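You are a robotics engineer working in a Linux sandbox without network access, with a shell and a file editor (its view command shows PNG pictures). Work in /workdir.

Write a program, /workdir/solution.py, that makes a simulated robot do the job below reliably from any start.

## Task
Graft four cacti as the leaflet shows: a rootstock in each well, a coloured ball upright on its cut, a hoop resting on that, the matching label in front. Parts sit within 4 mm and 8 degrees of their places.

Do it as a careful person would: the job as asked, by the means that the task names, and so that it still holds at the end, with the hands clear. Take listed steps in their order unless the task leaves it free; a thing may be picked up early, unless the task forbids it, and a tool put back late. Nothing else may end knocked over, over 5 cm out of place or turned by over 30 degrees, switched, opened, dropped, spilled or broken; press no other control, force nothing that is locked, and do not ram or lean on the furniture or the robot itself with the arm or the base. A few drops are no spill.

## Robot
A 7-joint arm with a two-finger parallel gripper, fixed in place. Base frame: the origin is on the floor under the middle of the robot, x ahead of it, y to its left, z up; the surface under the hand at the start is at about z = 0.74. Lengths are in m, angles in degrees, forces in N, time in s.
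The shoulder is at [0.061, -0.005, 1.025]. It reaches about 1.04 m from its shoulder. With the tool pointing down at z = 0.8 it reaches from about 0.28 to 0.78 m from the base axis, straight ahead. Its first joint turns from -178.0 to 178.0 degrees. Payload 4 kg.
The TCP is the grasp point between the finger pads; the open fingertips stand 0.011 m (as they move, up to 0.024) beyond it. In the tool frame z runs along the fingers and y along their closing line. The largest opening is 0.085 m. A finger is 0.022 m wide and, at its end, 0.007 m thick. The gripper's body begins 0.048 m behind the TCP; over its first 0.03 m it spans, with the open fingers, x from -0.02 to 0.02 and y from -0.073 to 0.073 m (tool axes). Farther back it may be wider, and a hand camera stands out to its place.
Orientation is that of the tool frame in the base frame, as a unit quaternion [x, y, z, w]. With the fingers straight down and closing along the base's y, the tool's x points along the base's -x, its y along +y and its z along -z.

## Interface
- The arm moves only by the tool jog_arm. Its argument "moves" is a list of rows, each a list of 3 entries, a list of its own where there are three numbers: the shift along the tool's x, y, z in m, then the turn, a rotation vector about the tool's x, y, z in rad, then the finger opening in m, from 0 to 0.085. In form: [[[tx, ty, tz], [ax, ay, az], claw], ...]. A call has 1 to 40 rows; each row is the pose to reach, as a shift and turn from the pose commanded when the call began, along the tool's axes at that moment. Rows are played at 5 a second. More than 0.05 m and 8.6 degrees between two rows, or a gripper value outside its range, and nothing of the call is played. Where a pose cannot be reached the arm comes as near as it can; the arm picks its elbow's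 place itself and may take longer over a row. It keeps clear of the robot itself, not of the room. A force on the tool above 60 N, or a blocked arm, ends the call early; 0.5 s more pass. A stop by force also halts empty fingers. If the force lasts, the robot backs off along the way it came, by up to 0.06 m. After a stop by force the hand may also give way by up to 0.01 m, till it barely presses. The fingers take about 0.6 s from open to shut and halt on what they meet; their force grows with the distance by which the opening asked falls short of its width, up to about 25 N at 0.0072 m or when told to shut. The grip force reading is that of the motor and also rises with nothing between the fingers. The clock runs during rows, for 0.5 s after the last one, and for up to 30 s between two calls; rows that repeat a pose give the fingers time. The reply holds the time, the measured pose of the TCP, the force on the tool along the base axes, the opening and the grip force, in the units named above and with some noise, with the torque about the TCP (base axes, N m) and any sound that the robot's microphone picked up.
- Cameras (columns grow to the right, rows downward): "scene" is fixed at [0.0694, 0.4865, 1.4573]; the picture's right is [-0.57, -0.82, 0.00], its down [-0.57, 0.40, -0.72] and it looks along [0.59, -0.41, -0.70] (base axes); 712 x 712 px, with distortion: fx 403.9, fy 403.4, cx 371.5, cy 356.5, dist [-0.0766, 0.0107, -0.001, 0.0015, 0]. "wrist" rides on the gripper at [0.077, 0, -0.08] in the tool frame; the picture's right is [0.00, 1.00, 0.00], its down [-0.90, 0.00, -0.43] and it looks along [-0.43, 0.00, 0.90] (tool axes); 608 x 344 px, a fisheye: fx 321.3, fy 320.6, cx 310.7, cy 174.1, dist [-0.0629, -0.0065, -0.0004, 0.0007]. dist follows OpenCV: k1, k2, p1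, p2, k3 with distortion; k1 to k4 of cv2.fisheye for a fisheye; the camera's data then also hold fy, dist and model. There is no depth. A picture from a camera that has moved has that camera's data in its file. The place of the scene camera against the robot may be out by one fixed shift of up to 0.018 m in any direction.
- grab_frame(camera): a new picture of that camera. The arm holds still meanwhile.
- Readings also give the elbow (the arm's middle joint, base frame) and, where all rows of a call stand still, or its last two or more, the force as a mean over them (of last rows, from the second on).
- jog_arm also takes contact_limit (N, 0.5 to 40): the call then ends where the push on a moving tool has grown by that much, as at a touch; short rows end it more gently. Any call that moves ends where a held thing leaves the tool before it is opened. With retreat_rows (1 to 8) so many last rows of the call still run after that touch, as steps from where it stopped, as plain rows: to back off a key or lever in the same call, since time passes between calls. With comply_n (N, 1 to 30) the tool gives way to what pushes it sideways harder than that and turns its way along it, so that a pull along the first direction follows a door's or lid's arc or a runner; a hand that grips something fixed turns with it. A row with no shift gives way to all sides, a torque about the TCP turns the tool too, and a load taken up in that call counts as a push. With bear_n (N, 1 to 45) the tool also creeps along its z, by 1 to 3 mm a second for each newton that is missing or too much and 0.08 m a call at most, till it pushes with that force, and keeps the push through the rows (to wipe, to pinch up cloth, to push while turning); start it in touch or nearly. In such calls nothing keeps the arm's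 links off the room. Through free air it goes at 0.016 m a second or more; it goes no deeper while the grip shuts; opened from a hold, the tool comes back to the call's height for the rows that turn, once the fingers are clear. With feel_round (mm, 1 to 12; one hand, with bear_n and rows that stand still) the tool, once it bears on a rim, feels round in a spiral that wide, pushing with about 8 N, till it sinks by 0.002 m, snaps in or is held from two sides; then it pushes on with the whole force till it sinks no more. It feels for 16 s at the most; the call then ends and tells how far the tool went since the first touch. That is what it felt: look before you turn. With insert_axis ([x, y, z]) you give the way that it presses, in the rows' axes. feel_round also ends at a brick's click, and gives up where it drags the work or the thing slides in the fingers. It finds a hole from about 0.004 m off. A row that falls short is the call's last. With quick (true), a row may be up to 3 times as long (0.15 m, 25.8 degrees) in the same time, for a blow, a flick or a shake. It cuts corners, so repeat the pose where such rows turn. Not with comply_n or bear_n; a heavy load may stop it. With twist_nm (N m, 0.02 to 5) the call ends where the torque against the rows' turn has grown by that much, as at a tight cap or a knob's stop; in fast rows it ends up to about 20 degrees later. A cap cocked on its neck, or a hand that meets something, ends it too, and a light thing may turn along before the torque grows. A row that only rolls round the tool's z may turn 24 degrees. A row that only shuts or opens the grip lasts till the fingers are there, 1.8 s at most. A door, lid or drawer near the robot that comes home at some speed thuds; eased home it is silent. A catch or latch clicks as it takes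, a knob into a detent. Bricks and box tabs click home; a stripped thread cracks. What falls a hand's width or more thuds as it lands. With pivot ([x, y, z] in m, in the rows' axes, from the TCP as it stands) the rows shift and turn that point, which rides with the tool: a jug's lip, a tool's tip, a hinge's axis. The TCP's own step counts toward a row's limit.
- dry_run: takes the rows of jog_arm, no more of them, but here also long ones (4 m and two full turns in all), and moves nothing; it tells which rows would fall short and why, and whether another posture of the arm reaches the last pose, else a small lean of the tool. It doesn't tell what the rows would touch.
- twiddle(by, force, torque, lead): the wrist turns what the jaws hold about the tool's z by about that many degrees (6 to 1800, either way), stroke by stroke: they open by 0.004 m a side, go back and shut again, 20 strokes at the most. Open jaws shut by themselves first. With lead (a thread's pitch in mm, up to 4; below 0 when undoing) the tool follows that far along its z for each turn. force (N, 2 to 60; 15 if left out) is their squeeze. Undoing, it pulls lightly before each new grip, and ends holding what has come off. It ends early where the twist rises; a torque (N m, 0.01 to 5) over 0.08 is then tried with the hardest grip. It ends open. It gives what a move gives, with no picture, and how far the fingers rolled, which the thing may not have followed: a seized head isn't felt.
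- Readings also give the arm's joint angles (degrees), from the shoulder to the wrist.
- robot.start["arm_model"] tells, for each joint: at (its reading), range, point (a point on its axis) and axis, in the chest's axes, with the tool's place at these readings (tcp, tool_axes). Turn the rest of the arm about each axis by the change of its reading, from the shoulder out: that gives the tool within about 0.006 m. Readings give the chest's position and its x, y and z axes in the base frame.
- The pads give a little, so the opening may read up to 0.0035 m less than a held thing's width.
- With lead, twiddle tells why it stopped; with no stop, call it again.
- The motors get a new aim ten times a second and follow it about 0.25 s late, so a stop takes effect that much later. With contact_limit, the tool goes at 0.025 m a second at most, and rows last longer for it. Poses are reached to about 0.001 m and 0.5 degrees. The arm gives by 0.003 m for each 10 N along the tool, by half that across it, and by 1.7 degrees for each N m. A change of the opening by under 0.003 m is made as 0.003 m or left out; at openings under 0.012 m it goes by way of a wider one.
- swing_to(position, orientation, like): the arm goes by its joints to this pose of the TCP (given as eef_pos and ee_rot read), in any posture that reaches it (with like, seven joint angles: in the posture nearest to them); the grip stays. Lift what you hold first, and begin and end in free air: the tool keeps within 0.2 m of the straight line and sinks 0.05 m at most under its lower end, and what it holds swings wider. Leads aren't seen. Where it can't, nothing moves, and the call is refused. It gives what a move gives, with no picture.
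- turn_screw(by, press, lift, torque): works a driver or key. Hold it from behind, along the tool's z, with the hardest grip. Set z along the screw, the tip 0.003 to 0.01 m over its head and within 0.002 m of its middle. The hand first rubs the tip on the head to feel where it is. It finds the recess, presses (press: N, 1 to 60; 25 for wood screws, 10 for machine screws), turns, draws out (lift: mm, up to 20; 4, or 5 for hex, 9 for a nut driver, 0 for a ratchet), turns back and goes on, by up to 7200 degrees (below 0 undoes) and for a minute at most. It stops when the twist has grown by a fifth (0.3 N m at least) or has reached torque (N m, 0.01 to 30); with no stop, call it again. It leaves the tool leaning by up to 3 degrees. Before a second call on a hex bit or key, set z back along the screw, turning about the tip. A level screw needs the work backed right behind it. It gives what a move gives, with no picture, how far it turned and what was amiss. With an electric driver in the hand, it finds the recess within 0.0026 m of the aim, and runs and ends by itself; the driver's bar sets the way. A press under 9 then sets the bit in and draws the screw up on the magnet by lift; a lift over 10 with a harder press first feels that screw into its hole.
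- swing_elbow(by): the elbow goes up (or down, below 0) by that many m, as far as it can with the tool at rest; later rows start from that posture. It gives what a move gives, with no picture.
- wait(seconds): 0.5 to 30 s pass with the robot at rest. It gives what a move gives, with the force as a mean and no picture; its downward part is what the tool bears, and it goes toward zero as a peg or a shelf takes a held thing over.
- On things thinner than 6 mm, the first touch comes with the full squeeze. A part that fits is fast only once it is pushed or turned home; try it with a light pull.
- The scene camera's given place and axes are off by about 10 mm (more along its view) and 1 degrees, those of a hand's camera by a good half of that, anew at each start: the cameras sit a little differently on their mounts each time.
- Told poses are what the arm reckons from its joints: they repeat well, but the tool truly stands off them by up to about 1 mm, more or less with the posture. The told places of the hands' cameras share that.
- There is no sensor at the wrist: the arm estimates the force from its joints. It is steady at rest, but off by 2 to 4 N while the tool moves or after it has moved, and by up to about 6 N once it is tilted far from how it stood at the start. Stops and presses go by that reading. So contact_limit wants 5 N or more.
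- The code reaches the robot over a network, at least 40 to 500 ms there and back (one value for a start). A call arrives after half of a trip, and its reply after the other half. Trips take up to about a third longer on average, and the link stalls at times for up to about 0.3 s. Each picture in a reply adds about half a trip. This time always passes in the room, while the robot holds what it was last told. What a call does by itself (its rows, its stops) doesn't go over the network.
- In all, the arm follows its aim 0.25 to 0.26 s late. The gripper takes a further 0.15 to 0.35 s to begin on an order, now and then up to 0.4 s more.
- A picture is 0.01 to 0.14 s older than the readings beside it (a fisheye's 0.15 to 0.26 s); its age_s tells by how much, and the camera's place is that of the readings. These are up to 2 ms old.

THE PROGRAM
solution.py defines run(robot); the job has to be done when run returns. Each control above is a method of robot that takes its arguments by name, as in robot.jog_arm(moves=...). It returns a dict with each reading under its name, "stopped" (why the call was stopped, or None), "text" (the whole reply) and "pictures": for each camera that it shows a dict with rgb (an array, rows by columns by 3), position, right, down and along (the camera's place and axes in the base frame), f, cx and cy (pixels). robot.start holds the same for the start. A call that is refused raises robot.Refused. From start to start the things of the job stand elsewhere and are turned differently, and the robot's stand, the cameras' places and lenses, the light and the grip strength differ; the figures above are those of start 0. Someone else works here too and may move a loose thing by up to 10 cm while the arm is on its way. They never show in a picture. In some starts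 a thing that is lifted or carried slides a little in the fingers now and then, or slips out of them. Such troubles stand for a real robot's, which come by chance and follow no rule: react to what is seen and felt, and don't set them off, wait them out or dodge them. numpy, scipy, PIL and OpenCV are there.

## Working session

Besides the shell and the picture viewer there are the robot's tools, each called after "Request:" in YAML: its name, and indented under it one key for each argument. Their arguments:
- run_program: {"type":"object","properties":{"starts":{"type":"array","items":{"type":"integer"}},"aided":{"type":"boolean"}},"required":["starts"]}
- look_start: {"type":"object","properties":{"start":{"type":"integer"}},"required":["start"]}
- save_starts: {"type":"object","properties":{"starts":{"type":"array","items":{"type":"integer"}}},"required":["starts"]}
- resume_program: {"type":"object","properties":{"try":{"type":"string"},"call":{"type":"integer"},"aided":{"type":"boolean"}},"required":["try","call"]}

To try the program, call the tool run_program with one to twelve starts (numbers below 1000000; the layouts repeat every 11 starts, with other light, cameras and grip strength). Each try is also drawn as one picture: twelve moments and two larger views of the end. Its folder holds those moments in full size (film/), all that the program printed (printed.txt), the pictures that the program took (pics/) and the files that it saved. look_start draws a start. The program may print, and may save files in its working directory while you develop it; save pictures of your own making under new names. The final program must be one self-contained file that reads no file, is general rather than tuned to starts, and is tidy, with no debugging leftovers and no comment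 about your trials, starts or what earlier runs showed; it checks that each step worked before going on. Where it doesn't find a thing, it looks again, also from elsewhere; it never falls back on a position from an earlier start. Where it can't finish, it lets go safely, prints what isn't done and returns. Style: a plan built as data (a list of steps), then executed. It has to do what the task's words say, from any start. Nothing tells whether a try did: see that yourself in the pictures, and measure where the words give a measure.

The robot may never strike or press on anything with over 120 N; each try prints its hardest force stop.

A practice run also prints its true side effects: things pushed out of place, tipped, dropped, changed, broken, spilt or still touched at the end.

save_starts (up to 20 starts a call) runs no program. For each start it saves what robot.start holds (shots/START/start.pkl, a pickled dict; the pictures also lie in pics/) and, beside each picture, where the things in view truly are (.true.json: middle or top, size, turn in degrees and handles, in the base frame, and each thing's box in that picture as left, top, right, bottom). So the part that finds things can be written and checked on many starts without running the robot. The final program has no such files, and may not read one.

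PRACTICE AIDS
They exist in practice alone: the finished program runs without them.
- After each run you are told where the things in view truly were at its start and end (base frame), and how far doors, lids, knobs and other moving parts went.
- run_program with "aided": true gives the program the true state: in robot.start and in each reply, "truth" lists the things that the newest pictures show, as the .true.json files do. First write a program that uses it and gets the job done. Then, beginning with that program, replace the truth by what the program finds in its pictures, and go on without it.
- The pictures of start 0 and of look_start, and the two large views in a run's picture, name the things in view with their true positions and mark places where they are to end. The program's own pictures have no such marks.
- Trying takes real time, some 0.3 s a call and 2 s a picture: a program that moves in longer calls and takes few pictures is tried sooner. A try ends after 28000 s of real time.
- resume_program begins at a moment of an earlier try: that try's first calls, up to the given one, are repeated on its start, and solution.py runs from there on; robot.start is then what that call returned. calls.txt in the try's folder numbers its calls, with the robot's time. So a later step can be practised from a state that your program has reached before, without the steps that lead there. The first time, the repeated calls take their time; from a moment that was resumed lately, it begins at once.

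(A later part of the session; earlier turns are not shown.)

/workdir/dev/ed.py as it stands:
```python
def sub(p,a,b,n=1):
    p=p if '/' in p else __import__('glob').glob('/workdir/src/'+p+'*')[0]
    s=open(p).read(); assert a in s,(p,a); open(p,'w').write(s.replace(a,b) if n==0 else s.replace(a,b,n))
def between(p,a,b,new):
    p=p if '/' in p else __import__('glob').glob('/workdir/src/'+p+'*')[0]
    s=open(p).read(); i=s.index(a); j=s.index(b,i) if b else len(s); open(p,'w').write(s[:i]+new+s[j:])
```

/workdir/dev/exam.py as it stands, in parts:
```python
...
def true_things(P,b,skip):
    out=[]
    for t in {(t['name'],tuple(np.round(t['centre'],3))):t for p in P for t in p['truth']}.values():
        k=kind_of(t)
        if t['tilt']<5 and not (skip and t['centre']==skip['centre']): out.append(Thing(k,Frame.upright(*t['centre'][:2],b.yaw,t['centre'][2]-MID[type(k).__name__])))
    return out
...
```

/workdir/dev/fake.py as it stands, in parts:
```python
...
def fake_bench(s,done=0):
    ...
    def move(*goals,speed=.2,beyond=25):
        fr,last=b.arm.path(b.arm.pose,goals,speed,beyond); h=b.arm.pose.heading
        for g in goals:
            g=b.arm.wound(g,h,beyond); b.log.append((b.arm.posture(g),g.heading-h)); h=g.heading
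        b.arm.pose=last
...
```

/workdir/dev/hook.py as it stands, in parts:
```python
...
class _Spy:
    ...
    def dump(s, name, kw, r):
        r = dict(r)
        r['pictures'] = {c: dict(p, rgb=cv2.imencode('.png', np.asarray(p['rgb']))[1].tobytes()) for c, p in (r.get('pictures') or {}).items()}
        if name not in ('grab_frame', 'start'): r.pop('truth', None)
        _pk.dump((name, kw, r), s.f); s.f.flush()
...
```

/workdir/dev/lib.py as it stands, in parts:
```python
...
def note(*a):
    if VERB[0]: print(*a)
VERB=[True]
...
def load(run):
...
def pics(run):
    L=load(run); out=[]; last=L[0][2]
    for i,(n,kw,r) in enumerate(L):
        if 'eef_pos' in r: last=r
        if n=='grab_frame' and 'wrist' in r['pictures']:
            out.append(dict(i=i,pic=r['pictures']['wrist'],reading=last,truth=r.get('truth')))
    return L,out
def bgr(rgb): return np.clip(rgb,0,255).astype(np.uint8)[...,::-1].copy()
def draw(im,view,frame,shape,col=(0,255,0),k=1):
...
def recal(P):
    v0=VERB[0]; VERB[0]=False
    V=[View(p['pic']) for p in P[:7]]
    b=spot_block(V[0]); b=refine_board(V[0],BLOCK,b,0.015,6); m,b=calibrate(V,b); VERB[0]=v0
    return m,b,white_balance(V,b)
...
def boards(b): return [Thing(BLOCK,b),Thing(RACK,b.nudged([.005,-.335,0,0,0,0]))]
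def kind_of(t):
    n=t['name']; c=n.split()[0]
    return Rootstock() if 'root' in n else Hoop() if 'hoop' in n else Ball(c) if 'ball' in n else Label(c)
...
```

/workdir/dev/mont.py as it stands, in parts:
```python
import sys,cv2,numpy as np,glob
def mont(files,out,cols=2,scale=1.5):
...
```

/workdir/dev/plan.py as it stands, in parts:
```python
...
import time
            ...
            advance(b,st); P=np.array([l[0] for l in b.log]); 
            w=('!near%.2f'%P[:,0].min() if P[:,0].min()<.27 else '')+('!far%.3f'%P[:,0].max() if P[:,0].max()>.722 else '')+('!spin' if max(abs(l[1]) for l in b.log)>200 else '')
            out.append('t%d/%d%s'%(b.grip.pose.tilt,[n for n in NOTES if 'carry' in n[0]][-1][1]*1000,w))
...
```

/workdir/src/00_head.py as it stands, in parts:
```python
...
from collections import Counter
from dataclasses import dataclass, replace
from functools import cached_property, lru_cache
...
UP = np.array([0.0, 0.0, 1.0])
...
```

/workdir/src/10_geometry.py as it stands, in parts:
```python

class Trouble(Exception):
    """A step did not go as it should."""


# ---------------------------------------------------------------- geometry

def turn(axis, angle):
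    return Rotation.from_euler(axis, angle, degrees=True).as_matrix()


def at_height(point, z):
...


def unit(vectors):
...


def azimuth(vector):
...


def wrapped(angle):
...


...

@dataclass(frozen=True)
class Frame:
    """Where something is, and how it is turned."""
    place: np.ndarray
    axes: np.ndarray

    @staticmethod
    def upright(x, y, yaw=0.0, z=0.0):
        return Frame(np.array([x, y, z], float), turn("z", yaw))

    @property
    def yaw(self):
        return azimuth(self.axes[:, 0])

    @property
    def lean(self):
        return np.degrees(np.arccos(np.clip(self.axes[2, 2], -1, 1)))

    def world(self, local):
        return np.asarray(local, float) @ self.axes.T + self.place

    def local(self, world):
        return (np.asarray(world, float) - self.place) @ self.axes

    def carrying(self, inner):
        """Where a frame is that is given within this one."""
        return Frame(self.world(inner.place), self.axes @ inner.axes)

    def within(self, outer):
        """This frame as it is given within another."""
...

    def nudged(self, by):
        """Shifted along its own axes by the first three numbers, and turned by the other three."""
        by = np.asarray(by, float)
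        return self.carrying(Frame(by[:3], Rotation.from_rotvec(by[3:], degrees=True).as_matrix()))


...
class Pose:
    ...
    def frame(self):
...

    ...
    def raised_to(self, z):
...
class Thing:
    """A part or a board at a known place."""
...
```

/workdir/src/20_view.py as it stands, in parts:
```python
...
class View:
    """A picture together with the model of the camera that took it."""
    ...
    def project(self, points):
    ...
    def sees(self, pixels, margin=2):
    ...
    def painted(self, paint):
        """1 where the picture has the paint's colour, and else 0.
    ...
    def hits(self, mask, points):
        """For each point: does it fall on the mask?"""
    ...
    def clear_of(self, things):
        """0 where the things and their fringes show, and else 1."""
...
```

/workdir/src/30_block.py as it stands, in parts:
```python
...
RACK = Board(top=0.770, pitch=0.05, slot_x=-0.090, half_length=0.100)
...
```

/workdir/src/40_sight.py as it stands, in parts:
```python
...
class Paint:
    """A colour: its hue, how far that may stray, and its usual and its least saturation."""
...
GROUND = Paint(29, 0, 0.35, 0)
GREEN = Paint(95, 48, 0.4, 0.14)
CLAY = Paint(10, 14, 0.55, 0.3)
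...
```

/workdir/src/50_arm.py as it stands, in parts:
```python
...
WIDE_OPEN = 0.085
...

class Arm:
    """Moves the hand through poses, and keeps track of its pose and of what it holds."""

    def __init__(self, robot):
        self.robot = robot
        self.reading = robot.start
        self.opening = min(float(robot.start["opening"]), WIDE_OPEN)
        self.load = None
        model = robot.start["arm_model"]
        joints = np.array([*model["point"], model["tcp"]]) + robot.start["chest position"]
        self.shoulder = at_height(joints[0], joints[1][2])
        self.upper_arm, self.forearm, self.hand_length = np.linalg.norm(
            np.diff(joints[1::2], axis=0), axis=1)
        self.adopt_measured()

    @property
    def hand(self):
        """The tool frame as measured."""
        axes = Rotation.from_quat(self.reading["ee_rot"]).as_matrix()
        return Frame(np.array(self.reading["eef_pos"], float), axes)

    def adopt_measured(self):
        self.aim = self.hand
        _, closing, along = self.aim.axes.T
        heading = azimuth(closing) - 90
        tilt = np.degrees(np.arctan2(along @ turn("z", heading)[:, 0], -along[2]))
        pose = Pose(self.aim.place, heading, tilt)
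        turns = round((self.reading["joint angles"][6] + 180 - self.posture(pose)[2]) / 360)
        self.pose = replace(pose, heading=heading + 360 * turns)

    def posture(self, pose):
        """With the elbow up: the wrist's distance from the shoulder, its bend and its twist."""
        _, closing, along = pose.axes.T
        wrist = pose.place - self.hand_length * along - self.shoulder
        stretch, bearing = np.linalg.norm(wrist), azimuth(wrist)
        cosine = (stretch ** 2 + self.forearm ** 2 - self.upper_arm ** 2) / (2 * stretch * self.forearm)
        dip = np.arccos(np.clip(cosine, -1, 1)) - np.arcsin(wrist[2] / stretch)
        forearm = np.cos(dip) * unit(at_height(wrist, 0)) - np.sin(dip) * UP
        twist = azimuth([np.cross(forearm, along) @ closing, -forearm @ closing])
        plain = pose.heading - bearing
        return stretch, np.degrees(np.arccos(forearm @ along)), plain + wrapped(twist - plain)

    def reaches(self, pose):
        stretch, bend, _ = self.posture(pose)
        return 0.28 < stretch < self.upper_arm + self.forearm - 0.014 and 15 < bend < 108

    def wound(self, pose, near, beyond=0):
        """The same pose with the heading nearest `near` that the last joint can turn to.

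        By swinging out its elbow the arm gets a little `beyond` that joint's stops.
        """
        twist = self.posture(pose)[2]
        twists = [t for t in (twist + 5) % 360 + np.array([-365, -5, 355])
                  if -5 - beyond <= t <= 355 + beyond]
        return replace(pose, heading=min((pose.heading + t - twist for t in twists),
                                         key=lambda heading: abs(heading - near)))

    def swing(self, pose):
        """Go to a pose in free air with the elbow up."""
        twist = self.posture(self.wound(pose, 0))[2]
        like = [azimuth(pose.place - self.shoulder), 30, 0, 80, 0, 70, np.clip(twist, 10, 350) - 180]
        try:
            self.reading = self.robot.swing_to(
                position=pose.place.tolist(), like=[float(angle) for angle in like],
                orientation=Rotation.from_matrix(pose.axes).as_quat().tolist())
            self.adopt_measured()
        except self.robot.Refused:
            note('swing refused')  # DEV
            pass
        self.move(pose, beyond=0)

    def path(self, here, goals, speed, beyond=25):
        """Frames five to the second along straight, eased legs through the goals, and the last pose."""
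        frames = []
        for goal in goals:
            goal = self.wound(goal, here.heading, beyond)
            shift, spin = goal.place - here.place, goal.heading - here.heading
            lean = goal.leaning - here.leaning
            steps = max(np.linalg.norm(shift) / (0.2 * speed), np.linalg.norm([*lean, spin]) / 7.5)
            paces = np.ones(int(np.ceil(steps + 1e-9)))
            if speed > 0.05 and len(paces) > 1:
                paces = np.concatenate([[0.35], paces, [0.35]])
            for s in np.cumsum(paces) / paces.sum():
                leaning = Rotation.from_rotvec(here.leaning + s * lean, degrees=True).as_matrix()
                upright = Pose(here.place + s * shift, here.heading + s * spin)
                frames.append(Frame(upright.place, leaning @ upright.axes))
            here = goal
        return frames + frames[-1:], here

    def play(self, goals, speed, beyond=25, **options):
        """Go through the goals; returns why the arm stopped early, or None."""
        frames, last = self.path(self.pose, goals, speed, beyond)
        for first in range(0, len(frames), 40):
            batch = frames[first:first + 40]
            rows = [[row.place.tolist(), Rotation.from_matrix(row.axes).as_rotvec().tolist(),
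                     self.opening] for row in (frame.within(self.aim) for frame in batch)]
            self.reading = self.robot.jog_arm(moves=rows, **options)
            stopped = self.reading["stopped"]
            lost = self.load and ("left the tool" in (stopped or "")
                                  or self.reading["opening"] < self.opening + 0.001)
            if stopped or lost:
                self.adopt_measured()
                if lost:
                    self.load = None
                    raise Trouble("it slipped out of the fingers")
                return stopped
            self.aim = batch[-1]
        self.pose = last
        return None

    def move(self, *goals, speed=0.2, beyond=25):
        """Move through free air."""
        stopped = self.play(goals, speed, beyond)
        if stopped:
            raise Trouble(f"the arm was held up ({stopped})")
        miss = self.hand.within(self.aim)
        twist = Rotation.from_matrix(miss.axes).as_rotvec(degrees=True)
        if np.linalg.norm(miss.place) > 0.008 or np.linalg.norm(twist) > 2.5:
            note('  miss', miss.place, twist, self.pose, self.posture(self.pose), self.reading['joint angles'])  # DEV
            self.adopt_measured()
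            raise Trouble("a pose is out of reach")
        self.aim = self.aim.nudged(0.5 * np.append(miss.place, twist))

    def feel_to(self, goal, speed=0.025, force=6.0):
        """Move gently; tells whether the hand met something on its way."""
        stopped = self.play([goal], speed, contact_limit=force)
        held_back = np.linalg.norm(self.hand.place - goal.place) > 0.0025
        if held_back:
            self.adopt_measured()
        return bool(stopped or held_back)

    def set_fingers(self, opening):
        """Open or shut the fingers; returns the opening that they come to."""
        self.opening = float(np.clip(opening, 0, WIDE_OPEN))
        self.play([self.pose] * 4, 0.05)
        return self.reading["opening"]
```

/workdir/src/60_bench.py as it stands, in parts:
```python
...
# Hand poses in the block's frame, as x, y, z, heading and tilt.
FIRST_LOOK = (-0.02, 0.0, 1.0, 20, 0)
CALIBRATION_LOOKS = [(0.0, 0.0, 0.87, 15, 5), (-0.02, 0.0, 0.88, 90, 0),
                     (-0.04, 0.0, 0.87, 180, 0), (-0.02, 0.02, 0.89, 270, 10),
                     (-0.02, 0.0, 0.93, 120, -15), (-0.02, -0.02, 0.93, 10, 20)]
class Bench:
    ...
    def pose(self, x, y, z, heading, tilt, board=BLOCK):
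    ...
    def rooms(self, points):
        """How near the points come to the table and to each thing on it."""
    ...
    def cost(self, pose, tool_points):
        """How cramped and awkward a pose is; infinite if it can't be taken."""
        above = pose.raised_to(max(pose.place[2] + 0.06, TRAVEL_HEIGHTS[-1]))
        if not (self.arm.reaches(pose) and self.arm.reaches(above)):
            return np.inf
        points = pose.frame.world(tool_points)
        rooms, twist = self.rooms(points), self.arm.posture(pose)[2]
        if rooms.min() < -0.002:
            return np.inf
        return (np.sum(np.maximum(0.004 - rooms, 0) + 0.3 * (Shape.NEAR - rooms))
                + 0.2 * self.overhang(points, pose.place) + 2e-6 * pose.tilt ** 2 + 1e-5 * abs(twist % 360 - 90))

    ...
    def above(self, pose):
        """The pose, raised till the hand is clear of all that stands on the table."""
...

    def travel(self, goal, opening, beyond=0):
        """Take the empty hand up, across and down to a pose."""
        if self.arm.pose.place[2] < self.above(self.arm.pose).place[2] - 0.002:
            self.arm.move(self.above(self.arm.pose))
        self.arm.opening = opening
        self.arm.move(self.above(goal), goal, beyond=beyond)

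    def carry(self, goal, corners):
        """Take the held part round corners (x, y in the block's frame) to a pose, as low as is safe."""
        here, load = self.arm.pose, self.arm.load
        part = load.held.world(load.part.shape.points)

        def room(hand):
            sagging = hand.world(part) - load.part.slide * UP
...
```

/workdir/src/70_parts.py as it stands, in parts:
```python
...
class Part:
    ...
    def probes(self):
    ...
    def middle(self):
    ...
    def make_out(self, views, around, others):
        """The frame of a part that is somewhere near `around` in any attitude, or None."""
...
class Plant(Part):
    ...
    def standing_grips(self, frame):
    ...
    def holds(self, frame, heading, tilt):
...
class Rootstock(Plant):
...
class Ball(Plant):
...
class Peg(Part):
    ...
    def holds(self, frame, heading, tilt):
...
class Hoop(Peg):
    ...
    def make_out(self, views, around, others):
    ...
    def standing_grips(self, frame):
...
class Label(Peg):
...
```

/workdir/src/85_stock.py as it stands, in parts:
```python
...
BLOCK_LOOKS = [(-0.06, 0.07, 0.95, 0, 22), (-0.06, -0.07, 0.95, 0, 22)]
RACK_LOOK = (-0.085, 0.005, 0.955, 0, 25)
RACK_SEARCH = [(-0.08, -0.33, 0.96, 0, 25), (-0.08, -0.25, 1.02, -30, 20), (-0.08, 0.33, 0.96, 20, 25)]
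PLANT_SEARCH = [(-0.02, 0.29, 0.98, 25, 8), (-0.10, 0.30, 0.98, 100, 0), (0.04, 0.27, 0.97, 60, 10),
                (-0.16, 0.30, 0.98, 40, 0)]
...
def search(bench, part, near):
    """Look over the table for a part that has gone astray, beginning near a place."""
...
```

```bash
cd /workdir && cp -r src bak/src3 && cat > /tmp/e.py <<'E'
exec(open('/workdir/dev/ed.py').read())
sub('00','''

class Trouble(Exception):
    """Something did not go as it should."""
''','')
between('10','@dataclass(frozen=True)\nclass Pose:','    @property\n    def frame(self):','''@dataclass(frozen=True)
class Pose:
    """The hand: its camera looks towards `heading`, and its fingers lean that way by `tilt`."""
    place: np.ndarray
    heading: float
    tilt: float = 0.0
    roll: float = 0.0

    @staticmethod
    def of(frame):
        axis = np.cross(frame.axes[:, 2], UP)
        leaning = unit(axis) * (180 - frame.lean)
        heading = azimuth(rotation(-leaning) @ frame.axes[:, 1]) - 90
        roll, nod, _ = leaning @ turn("z", heading)
        return Pose(frame.place, heading, -nod, roll)

    @cached_property
    def axes(self):
        return turn("z", self.heading) @ rotation([self.roll, -self.tilt, 0]) * [-1, 1, -1]

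    @property
    def leaning(self):
        """Tilt and roll as a rotation vector in the base frame."""
        return turn("z", self.heading) @ [self.roll, -self.tilt, 0]

''')
sub('10','''def turn(axis, angle):
    return Rotation.from_euler(axis, angle, degrees=True).as_matrix()
''','''def rotation(vector):
    return cv2.Rodrigues(np.radians(np.array(vector, float)))[0]


def turn(axis, angle):
    return rotation([angle * (axis == name) for name in "xyz"])
''')
sub('10','Frame(by[:3], Rotation.from_rotvec(by[3:], degrees=True).as_matrix())','Frame(by[:3], rotation(by[3:]))')
between('50','class Arm:','    def feel_to','''class Arm:
    """Moves the hand through poses, and keeps track of its pose and of what it holds."""

    def __init__(self, robot):
        self.robot = robot
        self.reading = robot.start
        self.opening = min(float(robot.start["opening"]), WIDE_OPEN)
        self.load, self.fell_short = None, False
        model = robot.start["arm_model"]
        joints = np.array([*model["point"], model["tcp"]]) + robot.start["chest position"]
        self.shoulder = at_height(joints[0], joints[1][2])
        self.upper_arm, self.forearm, self.hand_length = np.linalg.norm(
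            np.diff(joints[1::2], axis=0), axis=1)
        self.adopt_measured()

    @property
    def hand(self):
        """The tool frame as measured."""
        axes = Rotation.from_quat(self.reading["ee_rot"]).as_matrix()
        return Frame(np.array(self.reading["eef_pos"], float), axes)

    @property
    def is_cramped(self):
        """Has the arm got into a posture from which it can't follow the planned ways?"""
        _, lean, swivel, _, roll, bend, _ = self.reading["joint angles"]
        return self.fell_short or min(lean, bend) < 0 or max(abs(swivel), abs(roll)) > 100

    def adopt_measured(self):
        self.aim, pose = self.hand, Pose.of(self.hand)
        turns = round((self.reading["joint angles"][6] + 180 - self.twist(pose)) / 360)
        self.pose = replace(pose, heading=pose.heading + 360 * turns)

    def wrist(self, pose):
        """The wrist as seen from the shoulder, with x along the forearm while the elbow is up."""
        place = pose.place - self.hand_length * pose.axes[:, 2] - self.shoulder
        stretch = np.linalg.norm(place)
        cosine = (stretch ** 2 + self.forearm ** 2 - self.upper_arm ** 2) / (2 * stretch * self.forearm)
        dip = np.arccos(np.clip(cosine, -1, 1)) - np.arcsin(place[2] / stretch)
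        return Frame(place, turn("z", azimuth(place)) @ turn("y", np.degrees(dip)))

    def twist(self, pose):
        """The angle of the last joint, counted from half a turn before its middle."""
        wrist, (_, closing, along) = self.wrist(pose), pose.axes.T
        forearm, plain = wrist.axes[:, 0], pose.heading - azimuth(wrist.place)
        return plain + wrapped(azimuth([np.cross(forearm, along) @ closing, -forearm @ closing]) - plain)

    def reaches(self, pose):
        """Can the arm take the pose with the elbow ahead of the shoulder and the wrist bent down?"""
        wrist = self.wrist(pose)
        onward, _, upward = pose.axes[:, 2] @ wrist.axes
        elbow = wrist.world([-self.forearm, 0, 0])
        return (0.29 < np.linalg.norm(wrist.place) < self.upper_arm + self.forearm - 0.014
                and elbow @ unit(at_height(wrist.place, 0)) > 0.03 and upward < -0.15 and onward > -0.28)

    def wound(self, pose, near, beyond=0):
        """The same pose with the heading nearest `near` that the last joint can turn to.

        By swinging out its elbow the arm gets a little `beyond` that joint's stops.
        """
        twist = self.twist(pose)
        twists = [t for t in (twist + 5) % 360 + np.array([-365, -5, 355])
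                  if -5 - beyond <= t <= 355 + beyond]
        return replace(pose, heading=min((pose.heading + t - twist for t in twists),
                                         key=lambda heading: abs(heading - near)))

    def swing(self, pose):
        """Go to a pose in free air with the elbow up, from any posture."""
        twist = self.twist(self.wound(pose, 0))
        like = [azimuth(pose.place - self.shoulder), 30, 0, 80, 0, 70, np.clip(twist, 10, 350) - 180]
        with suppress(self.robot.Refused):
            self.reading = self.robot.swing_to(
                position=pose.place.tolist(), like=[float(angle) for angle in like],
                orientation=Rotation.from_matrix(pose.axes).as_quat().tolist())
        self.fell_short = False
        self.adopt_measured()
        self.move(pose, beyond=0)

    def path(self, here, goals, speed, beyond=25):
        """Frames five to the second along straight, eased legs through the goals, and the last pose."""
        frames = []
        for goal in goals:
            goal = self.wound(goal, here.heading, beyond)
            shift, spin = goal.place - here.place, goal.heading - here.heading
            lean = goal.leaning - here.leaning
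            steps = max(np.linalg.norm(shift) / (0.2 * speed), np.linalg.norm([*lean, spin]) / 7.5)
            paces = np.ones(int(np.ceil(steps + 1e-9)))
            if speed > 0.05 and len(paces) > 1:
                paces = np.concatenate([[0.35], paces, [0.35]])
            for s in np.cumsum(paces) / paces.sum():
                upright = Pose(here.place + s * shift, here.heading + s * spin)
                frames.append(Frame(upright.place, rotation(here.leaning + s * lean) @ upright.axes))
            here = goal
        return frames + frames[-1:], here

    def play(self, goals, speed, beyond=25, **options):
        """Go through the goals; returns why the arm stopped early, or None."""
        frames, last = self.path(self.pose, goals, speed, beyond)
        for first in range(0, len(frames), 40):
            batch = frames[first:first + 40]
            rows = [[row.place.tolist(), np.radians(row.turning).tolist(), self.opening]
                    for row in (frame.within(self.aim) for frame in batch)]
            self.reading, self.aim = self.robot.jog_arm(moves=rows, **options), batch[-1]
            stopped, miss = self.reading["stopped"], self.hand.within(self.aim)
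            if self.load and ("left the tool" in (stopped or "")
                              or self.reading["opening"] < self.opening + 0.001):
                self.load = None
                self.adopt_measured()
                raise Trouble("it slipped out of the fingers")
            if stopped:
                self.adopt_measured()
                return stopped
            if np.linalg.norm(miss.place) > 0.008 or np.linalg.norm(miss.turning) > 2.5:
                note('  miss', miss.place, miss.turning, last, self.twist(last), self.reading['joint angles'])  # DEV
                self.fell_short = True
                self.adopt_measured()
                raise Trouble("a pose is out of reach")
        self.pose = last
        return None

    def move(self, *goals, speed=0.2, beyond=25):
        """Move through free air, and keep the elbow from sinking to one side."""
        stopped = self.play(goals, speed, beyond)
        if stopped:
            raise Trouble(f"the arm was held up ({stopped})")
        if speed > 0.05 and abs(self.reading["joint angles"][2]) > 38:
            with suppress(self.robot.Refused):
                self.reading = self.robot.swing_elbow(by=0.3)
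        miss = self.hand.within(self.aim)
        self.aim = self.aim.nudged(0.5 * np.append(miss.place, miss.turning))

''')
sub('10','''    def world(self, local):''','''    @property
    def turning(self):
        return Rotation.from_matrix(self.axes).as_rotvec(degrees=True)

    def world(self, local):''')
sub('00','from dataclasses','from contextlib import suppress\nfrom dataclasses')
sub('60','self.arm.posture(pose)[2]','self.arm.twist(pose)',0)
between('60','    def travel(','    def carry','''    def travel(self, goal, opening, beyond=0):
        """Take the empty hand up, across and down to a pose."""
        arm = self.arm
        if arm.pose.place[2] < self.above(arm.pose).place[2] - 0.002:
            with suppress(*[Trouble] * arm.is_cramped):
                arm.move(self.above(arm.pose))
        if arm.is_cramped:
            note('  !! cramped', arm.reading['joint angles'])  # DEV
            arm.swing(self.pose(*HOME))
        arm.opening = opening
        arm.move(self.above(goal), goal, beyond=beyond)

''')
sub('60','FIRST_LOOK','HOME',0)
E
python3 /tmp/e.py; head -12 src/10_geometry.py; sed -i 's/b.log.append((b.arm.posture(g),g.heading-h))/b.log.append(((np.linalg.norm(b.arm.wrist(g).place),b.arm.reaches(g)),g.heading-h))/' dev/fake.py; sed -i "s/+('!spin'/+('!reach' if P[:,1].min()<1 else '')+('!spin'/" dev/plan.py; export OMP_NUM_THREADS=1; python3 dev/plan.py; cat > /tmp/t.py <<'E'
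exec(open('/workdir/dev/lib.py').read()); exec(open('/workdir/dev/fake.py').read())
p=Pose(np.zeros(3),123,31,-7); print(Pose.of(p.frame),Pose.of(p.frame).roll, abs(Pose(np.zeros(3),40,20).axes-turn('z',40)@turn('y',160)).max(), Pose.of(Pose(np.zeros(3),12).frame))
for s in range(11):
    b=fake_bench(s); print(s,b.block,[''.join(str(int(b.arm.reaches(b.pose(*q)))) for q in L) for L in ([HOME],CALIBRATION_LOOKS,BLOCK_LOOKS,RACK_SEARCH,PLANT_SEARCH)],b.arm.reaches(b.pose(*RACK_LOOK,board=RACK)))
E
python3 /tmp/t.py
```

```text
class Trouble(Exception):
    """A step did not go as it should."""


# ---------------------------------------------------------------- geometry

def rotation(vector):
    return cv2.Rodrigues(np.radians(np.array(vector, float)))[0]


def turn(axis, angle):
0 t-10/57 t10/57 t0/52 t-20/52 t0/31 t0/31 t0/31 t0/13 t10/58 t10/58 t10/58 t10/52 t19/44 t19/44 t19/44 t19/44 7s
1 t0/57 t0/57 t10/52 t0/52 t0/37 t0/13 t0/13 t0/13 t10/58 t10/58 t16/58 t28/52 t19/44 FAIL t19/44 t19/44 8s
2 t0/57 t20/64 t-10/57 t-20/52 t0/31 t0/13 t0/25 t0/13 t10/58 t10/58 t10/58 t10/52 t19/44 t19/44 t19/44 t19/44 8s
3 t0/57 t10/52 t0/52 t20/57 t0/31 t-10/31 t0/31 t0/13 t10/58 t10/58 t10/58 t10/52 t19/44 t19/44 t19/44 t19/44 8s
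4 t0/57 t10/57 t10/57 t0/52 t0/31 t0/31 t0/31 t0/13 t10/58 t10/58 t10/58 t10/52 t19/44 t19/44 t19/44 t19/44 9s
5 t-10/57 t0/57 t0/52 t0/52 t0/31 t0/13 t0/13 t0/13 t10/58 t10/58 t13/58 t22/52 t19/44 FAIL t19/44 t19/44 8s
6 t0/57 t0/57 t0/52 t-10/52 t0/37 t0/13 t0/37 t0/13 t10/58 t10/58 t16/58 t28/52 t19/44 t19/44 t19/44 t19/44 9s
7 t0/57 t10/57 t0/52 t20/57 t0/31 t0/13 t0/31 t0/13 t10/58 t10/58 t10/58 t10/52 t19/44 t19/44 t19/44 t19/44 8s
8 t0/57 t0/57 t-10/57 t10/52 t0/37 t0/13 t0/13 t0/13 t10/58 t10/58 t10/58 t10/52 t19/44 t19/44 t19/44 t19/44 8s
9 t10/52 t0/57 t0/57 t-20/52 t0/37 t0/31 t-10/31 t0/13 t10/58 t10/58 t10/58 t10/52 t19/44 t19/44 t19/44 t19/44 8s
10 t0/57 t0/57 t0/57 t0/52 t0/13 t0/13 t0/13 t0/13 t10/58 t10/58 t10/58 t16/52 t19/44 t19/44 t19/44 t19/44 9s
P(0.0000 0.0000 0.0000 h-237.0 t31.0) -6.999999999986708 1.6653345369377348e-16 P(0.0000 0.0000 0.0000 h12.0 t-0.0)
0 F(0.6066 -0.1582 0.0000 y-13.0 l0.0) ['1', '111111', '11', '111', '1111'] True
1 F(0.5779 -0.1920 0.0000 y-1.1 l0.0) ['1', '111111', '11', '111', '1111'] True
2 F(0.4079 -0.4659 0.0000 y-53.9 l0.0) ['1', '111111', '11', '111', '1111'] True
3 F(0.5797 -0.1218 0.0000 y-10.1 l0.0) ['1', '111111', '11', '111', '1111'] True
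4 F(0.6061 0.0124 0.0000 y7.5 l0.0) ['1', '111111', '11', '111', '1111'] True
5 F(0.5714 -0.1721 0.0000 y-0.2 l0.0) ['1', '111111', '11', '111', '1111'] True
6 F(0.5990 -0.1432 0.0000 y3.8 l0.0) ['1', '111111', '11', '111', '1111'] True
7 F(0.6294 -0.0051 0.0000 y4.4 l0.0) ['1', '111111', '11', '111', '1111'] True
8 F(0.5692 -0.1673 0.0000 y-9.0 l0.0) ['1', '111111', '11', '111', '1111'] True
9 F(0.5842 -0.1215 0.0000 y-10.0 l0.0) ['1', '111111', '11', '111', '1111'] True
10 F(0.5811 -0.1656 0.0000 y-4.2 l0.0) ['1', '111111', '11', '111', '1111'] True
```

```bash
cd /workdir && export OMP_NUM_THREADS=1; cat > /tmp/t.py <<'E'
exec(open('/workdir/dev/lib.py').read()); exec(open('/workdir/dev/fake.py').read())
for s in (1,5,6,10):
    b=fake_bench(s,13); t=[t for t in b.loose if t.kind==Label('yellow')][0]
    g=t.kind.standing_grips(t.frame)[0]
    for p in (g.pose,g.pose.raised_to(.9)):
        w=b.arm.wrist(p); print(s,p,np.linalg.norm(w.place),p.axes[:,2]@w.axes,b.arm.reaches(p),b.arm.upper_arm+b.arm.forearm,b.rooms(p.frame.world(g.hand)).min())
E
python3 /tmp/t.py; grep "relocate yellow label" runs/013_start1/out.txt
```

```text
  relocate yellow label F(0.4846 -0.6008 0.8020 y-1.0 l0.0) P(0.4850 -0.5808 0.8171 h-91.0 t19.0) 0.002 0.0149 P(0.5130 -0.1307 0.8231 h-91.1 t19.0) (1,)Traceback (most recent call last):
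  File "/tmp/t.py", line 3, in <module>
    b=fake_bench(s,13); t=[t for t in b.loose if t.kind==Label('yellow')][0]
                          ~~~~~~~~~~~~~~~~~~~~~~~~~~~~~~~~~~~~~~~~~~~~~~~^^^
IndexError: list index out of range
```

```bash
cd /workdir && cat > /tmp/e.py <<'E'
exec(open('/workdir/dev/ed.py').read())
sub('10','''    """A step did not go as it should."""
''','''    """A step did not go as it should."""


class OutOfReach(Trouble):
    """The arm fell short of a pose."""
''')
sub('10','\nclass Trouble','\n\nclass Trouble')
sub('50','raise Trouble("a pose is out of reach")','raise OutOfReach("a pose is out of reach")')
sub('60','suppress(*[Trouble] * arm.is_cramped)','suppress(OutOfReach)')
E
python3 /tmp/e.py; grep -n "examined\|no longer\|missing\|spotted" runs/017_start100/out.txt | head -24 | cut -c1-170; cat dev/crop.py; cat dev/exam.py; python3 dev/crop.py 0 0 608 344 3 0.8 017_start100:67,73,75,78,81,84,87,104,119 2>&1 | tail -1; grep -o "pic [0-9]*" runs/017_start100/out.txt | awk '$2>60 && $2<150 {printf "%s ",$2}'
```

```text
32:  spotted rootstock F(0.5827 0.0504 0.7850 y0.0 l0.0) TRUE-est [-0.7 -0.4  0. ] yaw -82.0 tilt 0
33:  spotted rootstock F(0.6837 -0.0202 0.7850 y0.0 l0.0) TRUE-est [-0.7  0.2  0. ] yaw 15.0 tilt 0
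34:  spotted rootstock F(0.6890 0.1096 0.7850 y0.0 l0.0) TRUE-est [1.  0.4 0. ] yaw -77.0 tilt 0
35:  spotted rootstock F(0.7723 0.0399 0.7850 y0.0 l0.0) TRUE-est [-0.3  0.1  0. ] yaw -104.0 tilt 0
36:  spotted pink ball F(0.5598 0.2009 0.7510 y0.0 l0.0) TRUE-est [ 0.2 -0.9  0. ] yaw 105.0 tilt 0
37:  spotted orange ball F(0.5878 0.1274 0.7510 y0.0 l0.0) TRUE-est [-0.8 -0.4  0. ] yaw -53.0 tilt 0
39:  spotted red ball F(0.4753 0.1005 0.7510 y0.0 l0.0) TRUE-est [-1.3 -0.5  0. ] yaw -82.0 tilt 0
40:  spotted yellow ball F(0.4143 -0.0119 0.7510 y0.0 l0.0) TRUE-est [-0.3 -0.1  0. ] yaw -102.0 tilt 0
79:  TROUBLE it is no longer there
85:  !! missing rootstock
98:  examined rootstock [0.458 0.367 0.77 ] None None
106:  examined rootstock [0.454 0.315 0.77 ] None None
117:  examined rootstock [0.369 0.299 0.77 ] None None
125:  examined rootstock [0.413 0.41  0.77 ] None None
133:  examined rootstock [0.334 0.376 0.77 ] None None
141:  examined rootstock [0.293 0.291 0.77 ] None None
167:  !! missing rootstock
185:  examined rootstock [0.457 0.342 0.77 ] None None
193:  examined rootstock [0.42  0.301 0.77 ] None None
203:  examined rootstock [0.373 0.416 0.77 ] None None
211:  examined rootstock [0.296 0.332 0.77 ] None None
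219:  examined rootstock [0.234 0.273 0.77 ] None None
305:  !! missing yellow ball
318:  examined yellow ball [0.393 0.011 0.77 ] F(0.3925 0.0103 0.7542 y-101.8 l172.8) TRUE-est [-0.6 -0.5  0.8] yaw -103.0 tilt 0
import sys,cv2,numpy as np,pickle,os
sys.path.insert(0,'/workdir/dev')
from mont import mont
# crop.py x0 y0 x1 y1 cols scale run:pic,pic ...   (pic = call number as in out.txt)
if os.path.exists('/workdir/v/m1.png'): os.remove('/workdir/v/m1.png')
x0,y0,x1,y1,cols=map(int,sys.argv[1:6]); ims=[]
for a in sys.argv[7:]:
    r,ps=a.split(':'); L=[]
    with open('/workdir/runs/%s/log.pkl'%r,'rb') as f:
        try:
            while True: L.append(pickle.load(f))
        except EOFError: pass
    for p in ps.split(','):
        i=cv2.imdecode(np.frombuffer(list(L[int(p)][2]['pictures'].values())[-1]['rgb'],np.uint8),1)[y0:y1,x0:x1,::-1]
        i=np.clip(i*min(2,235/np.percentile(i,99.5)),0,255).astype(np.uint8)
        i=cv2.resize(i,None,fx=float(sys.argv[6]),fy=float(sys.argv[6]),interpolation=cv2.INTER_CUBIC if float(sys.argv[6])>1 else cv2.INTER_AREA)
        cv2.putText(i,p,(4,14),0,0.5,(255,255,0),1); ims.append(i)
mont(ims,'/workdir/v/m1.png',cols,1)
# replay the examine() calls of runs
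exec(open('/workdir/dev/lib.py').read())
import re
def cases(run):
    out=[]; ps=[]
    for l in open('/workdir/runs/%s/out.txt'%run):
        m=re.search(r'\[pic (\d+)',l)
        if m: ps.append(int(m.group(1)))
        m=re.search(r'   fit (\w+ )?\w+ (\d) F',l)
        if m: n=int(m.group(2))
        m=re.search(r'examined (?:(\w+) )?(\w+) \[(.*?)\]',l)
        if m: out.append((globals()[m.group(2).title()](m.group(1) or ''),np.array(m.group(3).split(),float),ps[-max(n,4):]))
    return out
def true_things(P,b,skip):
    out=[]
    for t in {(t['name'],tuple(np.round(t['centre'],3))):t for p in P for t in p['truth']}.values():
        k=kind_of(t)
        if t['tilt']<5 and not (skip and t['centre']==skip['centre']): out.append(Thing(k,Frame.upright(*t['centre'][:2],b.yaw,t['centre'][2]-MID[type(k).__name__])))
    return out
def job(run,key,draw=True):
    cv2.setNumThreads(1); VERB[0]=False
    L,P=pics(run); m,b,bal=recal(P); out=[]
    for part,place,ps in cases(run):
        if key not in str(part)+'@%d'%ps[-1]: continue
        Q=[p for p in P if p['i'] in ps]; V=[View(p['pic'],m,bal,boards(b)) for p in Q]
        T=[t for p in Q for t in p['truth'] if kind_of(t)==part and apart(np.array(t['centre']),place)<0.13]
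        t=min(T,key=lambda t:apart(np.array(t['centre']),place)-(t['tilt']>5)) if T else None
        O=true_things(Q,b,t); VERB[0]='@' in key; f=part.make_out(V,place,O); VERB[0]=False
        msg='%s@%d %s '%(run,ps[-1],part)
        if f: msg+='sup %.2f lean %.0f '%(fit_outline(V,part,f,SEATED,O)[1],f.lean)
        else: msg+='NONE '
        if t: msg+='| true at %s tilt %s '%(b.local(t['centre']).round(3),t['tilt'])
        if t and f: msg+='err %s'%((np.array(t['centre'])-f.world([0,0,MID[type(part).__name__]]))*1000).round(1)
        g=f or Frame(np.array(t['centre']) if t else place,np.eye(3))
        half=dict(Ball=30,Label=50,Rootstock=75,Hoop=150)[type(part).__name__]
        out.append((msg,[show(v,part,[g],half,150//half,O) for v in V[:4]]))
    return out
if __name__=='__main__':
    runs=sorted(os.path.basename(d) for a in sys.argv[2:] for d in glob.glob('/workdir/runs/'+a+('' if 'start' in a else '_*')))
    import multiprocessing as mp
    with mp.Pool(2) as pool: R=sum(pool.starmap(job,[(r,sys.argv[1]) for r in runs]),[])
    for msg,_ in R: print(msg)
    if R: mont(sum([i for _,i in R[-4:]],[]),'/workdir/v/m1.png',4,1)
IndexError: list index out of range
61 63 65 67 71 73 75 77 80 83 86 89 92 95 98 102 104 106 109 112 116 119 122 125 128 130 133 136 140 144 147 
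```

```bash
cd /workdir && python3 dev/crop.py 0 0 608 344 3 0.8 017_start100:67,75,77,80,83,86,89,92,102
```

```text
(no output)
```

View /workdir/v/m1.png

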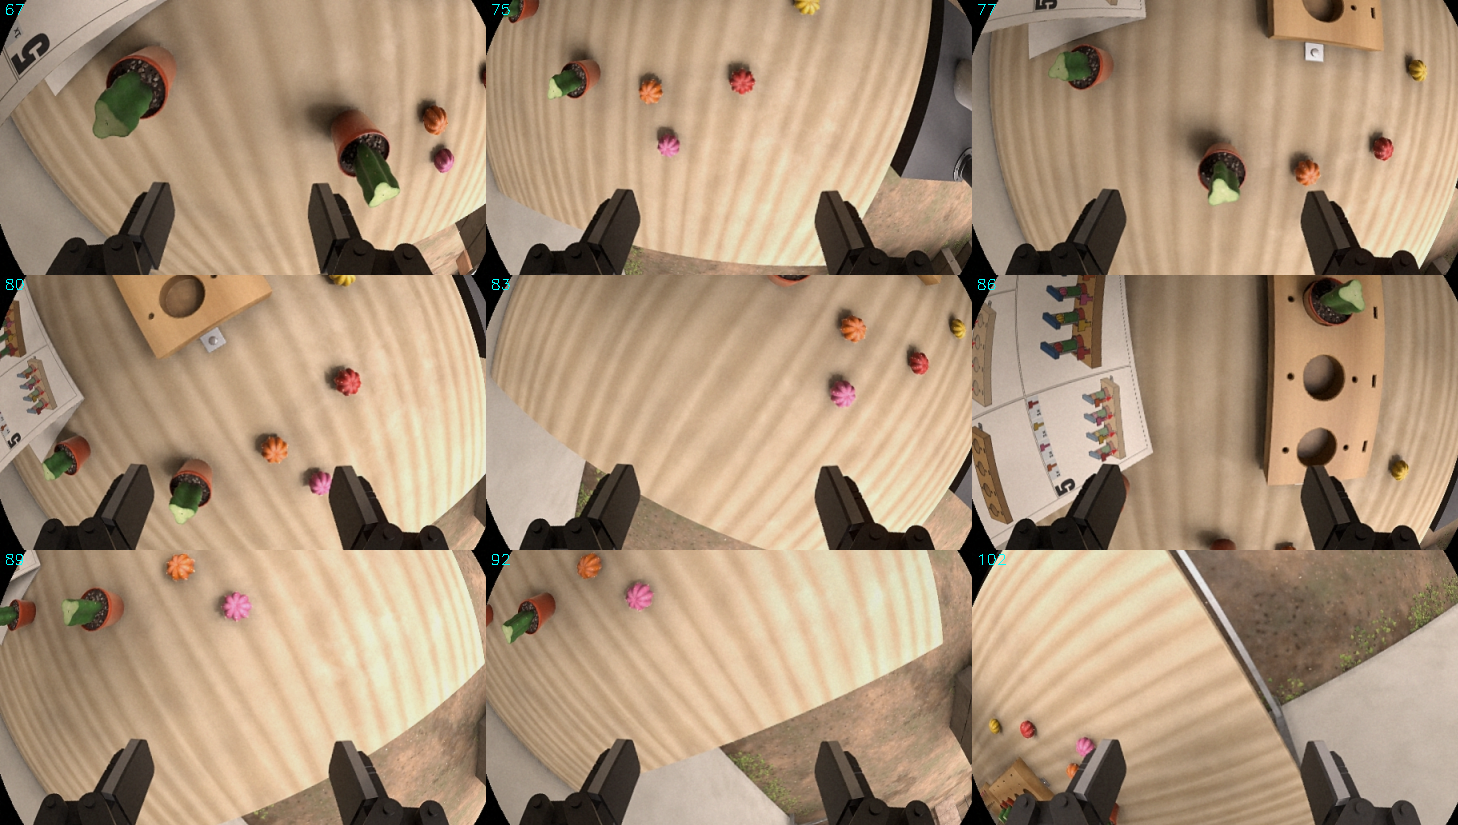

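```bash
cd /workdir && export OMP_NUM_THREADS=1; cat > /tmp/t.py <<'E'
exec(open('/workdir/dev/lib.py').read())
def job(run):
    cv2.setNumThreads(1); L,P=pics(run); m,b,bal=recal(P); G=[Paint(95,48,.4,.14),Paint(98,45,.4,.14),Paint(100,42,.4,.14),Paint(102,39,.4,.14)]
    hit=[];false=[]
    for p in P[7::3]:
        v=View(p['pic'],m,bal,boards(b)); T=[Thing(Rootstock(),Frame.upright(*t['centre'][:2],0,t['centre'][2])) for t in p['truth'] if 'root' in t['name'] and t['tilt']<5]
        for t in T:
            pts=t.frame.world(Rootstock.probes[0][1])
            if t.frame.place[2]<.79 and v.sees(v.project(pts),20).all(): hit.append([v.hits(v.painted(g),pts).mean() for g in G])
        c=v.clear_of(T); false.append([(cv2.erode(v.painted(g),np.ones((3,3)))*c).sum() for g in G])
    return run,np.percentile(hit,10,0).round(2),np.mean(hit,0).round(2),np.mean(false,0).round(),np.max(false,0)
import multiprocessing as mp
with mp.Pool(2) as pool:
    for r in pool.map(job,['017_start100','017_start119','017_start139','016_start110','016_start122','016_start137','016_start112','013_start5']): print(*r)
E
python3 /tmp/t.py
```

```text
multiprocessing.pool.RemoteTraceback: 
"""
Traceback (most recent call last):
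  File "/tmp/t.py", line 3, in job
    cv2.setNumThreads(1); L,P=pics(run); m,b,bal=recal(P); G=[Paint(95,48,.4,.14),Paint(98,45,.4,.14),Paint(100,42,.4,.14),Paint(102,39,.4,.14)]
                                                 ~~~~~^^^
  File "<string>", line 39, in recal
  File "/workdir/src/30_block.py", line 105, in calibrate
    sightings = [(view, *find_marks(view, BLOCK, block, slack)) for view in views]
                         ~~~~~~~~~~^^^^^^^^^^^^^^^^^^^^^^^^^^^
  File "/workdir/src/30_block.py", line 81, in find_marks
    found = [(mark[0], find_mark(view, frame, mark, slack)) for mark in board.marks]
                       ~~~~~~~~~^^^^^^^^^^^^^^^^^^^^^^^^^^
  File "/workdir/src/30_block.py", line 59, in find_mark
    if unit(view.place - frame.world(point))[2] < 0.7:
                         ^^^^^^^^^^^
AttributeError: 'NoneType' object has no attribute 'world'
"""

The above exception was the direct cause of the following exception:

Traceback (most recent call last):
  File "/tmp/t.py", line 14, in <module>
    for r in pool.map(job,['017_start100','017_start119','017_start139','016_start110','016_start122','016_start137','016_start112','013_start5']): print(*r)
             ~~~~~~~~^^^^^^^^^^^^^^^^^^^^^^^^^^^^^^^^^^^^^^^^^^^^^^^^^^^^^^^^^^^^^^^^^^^^^^^^^^^^^^^^^^^^^^^^^^^^^^^^^^^^^^^^^^^^^^^^^^^^^^^^^^^^^
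AttributeError: 'NoneType' object has no attribute 'world'
```

```bash
cd /workdir && export OMP_NUM_THREADS=1; python3 - <<'E'
exec(open('/workdir/dev/ed.py').read())
sub('dev/lib.py',"    return L,out\n","""    import re
    n=[int(x) for x in re.findall(r'pic (\\d+)',open('/workdir/runs/%s/out.txt'%run).read().split('calib')[0])][-7:]
    return L,[p for p in out if p['i']>=n[0]]
""")
E
python3 /tmp/t.py
```

```text
017_start100 [1.   0.98 0.95 0.87] [0.93 0.93 0.93 0.92] [1582.  313.  118.   68.] [11679.  3044.   931.   389.]
017_start119 [0.12 0.1  0.1  0.1 ] [0.76 0.75 0.75 0.75] [158. 108.  86.  76.] [858. 625. 507. 423.]
017_start139 [0.98 0.95 0.95 0.93] [0.99 0.98 0.98 0.97] [207. 165. 146. 136.] [890. 855. 849. 835.]
016_start110 [1.   0.98 0.98 0.97] [1.   1.   1.   0.99] [131. 103.  90.  82.] [542. 342. 332. 324.]
016_start122 [0.98 0.88 0.77 0.63] [0.97 0.95 0.92 0.89] [916. 160. 141. 128.] [13406.   559.   531.   515.]
016_start137 [0. 0. 0. 0.] [0.8 0.8 0.8 0.8] [188. 137. 115. 102.] [1102.  748.  530.  442.]
016_start112 [0.98 0.82 0.77 0.68] [0.97 0.94 0.92 0.89] [366. 299. 275. 259.] [7803. 7624. 7404. 7089.]
013_start5 [0.65 0.47 0.43 0.41] [0.9  0.79 0.77 0.75] [10636.   150.   129.   114.] [37645.   602.   577.   553.]
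```

```bash
cd /workdir && export OMP_NUM_THREADS=1; sed -i 's/GREEN = Paint(95, 48, 0.4, 0.14)/GREEN = Paint(99, 44, 0.4, 0.14)/' src/40_sight.py; cat > dev/ballcases.py <<'E'
# collects the close looks at balls into dev/balls.pkl
exec(open('/workdir/dev/lib.py').read())
import re
C=pickle.load(open('/workdir/dev/balls.pkl','rb')) if os.path.exists('/workdir/dev/balls.pkl') else {}
for run in sorted(os.path.basename(d) for a in sys.argv[1:] for d in glob.glob('/workdir/runs/'+a+('' if 'start' in a else '_*'))):
    L,P=pics(run); m,b,bal=recal(P); ps=[]; far=[]
    for l in open('/workdir/runs/%s/out.txt'%run):
        k=re.search(r'\[pic (\d+)',l)
        if k: ps.append(int(k.group(1)))
        k=re.search(r'   fit (\w+) ball (\d) F\((\S+) (\S+) (\S+)',l)
        if k: far=ps[-int(k.group(2)):]; ps=[]
        k=re.search(r'examined (\w+) ball \[(.*?)\] F',l)
        if k:
            part=Ball(k.group(1)); place=np.array(k.group(2).split(),float); VERB[0]=False
            F=[p for p in P if p['i'] in far]; Q=[p for p in P if p['i'] in ps]
            t=[t for p in F+Q for t in p['truth'] if kind_of(t)==part][-1]
            O=true_things(F,b,t); f=part.make_out([View(p['pic'],m,bal,boards(b)) for p in F],place,O)
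            C['%s@%d'%(run,(far+ps)[-1])]=dict(colour=part.colour,true=t,middle=f.world(part.middle),far=[p['pic'] for p in F],close=[p['pic'] for p in Q],m=m,bal=bal,block=(b.place,b.axes))
pickle.dump(C,open('/workdir/dev/balls.pkl','wb')); print(len(C))
E
python3 dev/ballcases.py 017; cat > dev/ballshow.py <<'E'
exec(open('/workdir/dev/lib.py').read())
C=pickle.load(open('/workdir/dev/balls.pkl','rb')); ims=[]
def crop(v,mid,n=300):
    c=v.project(mid); half=.02*v.focal[0]/np.linalg.norm(v.place-mid); k=n/2/half
    M=np.float32([[k,0,n/2-c[0]*k],[0,k,n/2-c[1]*k]]); return cv2.warpAffine(bgr(v.rgb),M,(n,n),flags=cv2.INTER_CUBIC),M
if __name__=='__main__':
  for key in sys.argv[1:]:
    c=[c for k,c in C.items() if k.endswith(key)][0]; row=[]
    for p in c['close']+c['far'][2:]: row.append(crop(View(p,c['m'],c['bal']),c['middle'],240)[0])
    cv2.putText(row[0],'%s %d'%(key,c['true']['tilt']),(4,14),0,.5,(0,0,0),1); ims+=(row+[row[0]*0]*5)[:5]
  mont(ims,'/workdir/v/m1.png',5,1)
E
python3 dev/ballshow.py 100@468 139@503 119@297 119@439 100@513 100@558
```

```text
Traceback (most recent call last):
  File "/workdir/dev/ballcases.py", line 17, in <module>
    O=true_things(F,b,t); f=part.make_out([View(p['pic'],m,bal,boards(b)) for p in F],place,O)
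      ^^^^^^^^^^^
NameError: name 'true_things' is not defined
Traceback (most recent call last):
  File "/workdir/dev/ballshow.py", line 2, in <module>
    C=pickle.load(open('/workdir/dev/balls.pkl','rb')); ims=[]
                  ~~~~^^^^^^^^^^^^^^^^^^^^^^^^^^^^^^^
FileNotFoundError: [Errno 2] No such file or directory: '/workdir/dev/balls.pkl'
```

View /workdir/v/m1.png

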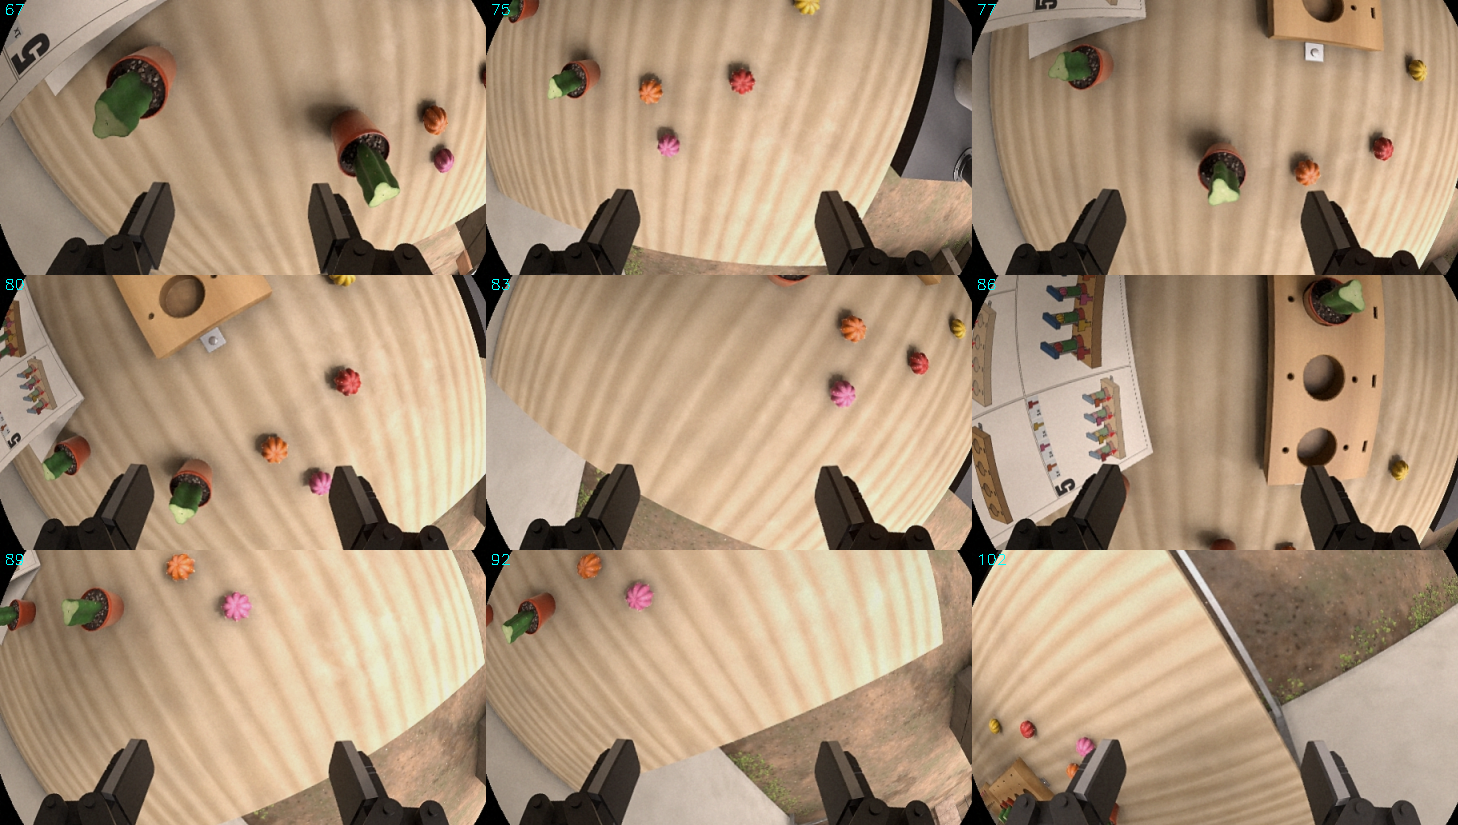

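```bash
cd /workdir && export OMP_NUM_THREADS=1; rm v/m1.png; python3 - <<'E'
s=open('dev/exam.py').read(); i=s.index('def true_things'); j=s.index('def job'); open('dev/lib.py','a').write(s[i:j]); open('dev/exam.py','w').write(s[:i]+s[j:])
E
python3 dev/ballcases.py 017 && python3 dev/ballshow.py 100@468 139@503 119@297 119@439 100@513 100@558
```

```text
26
```

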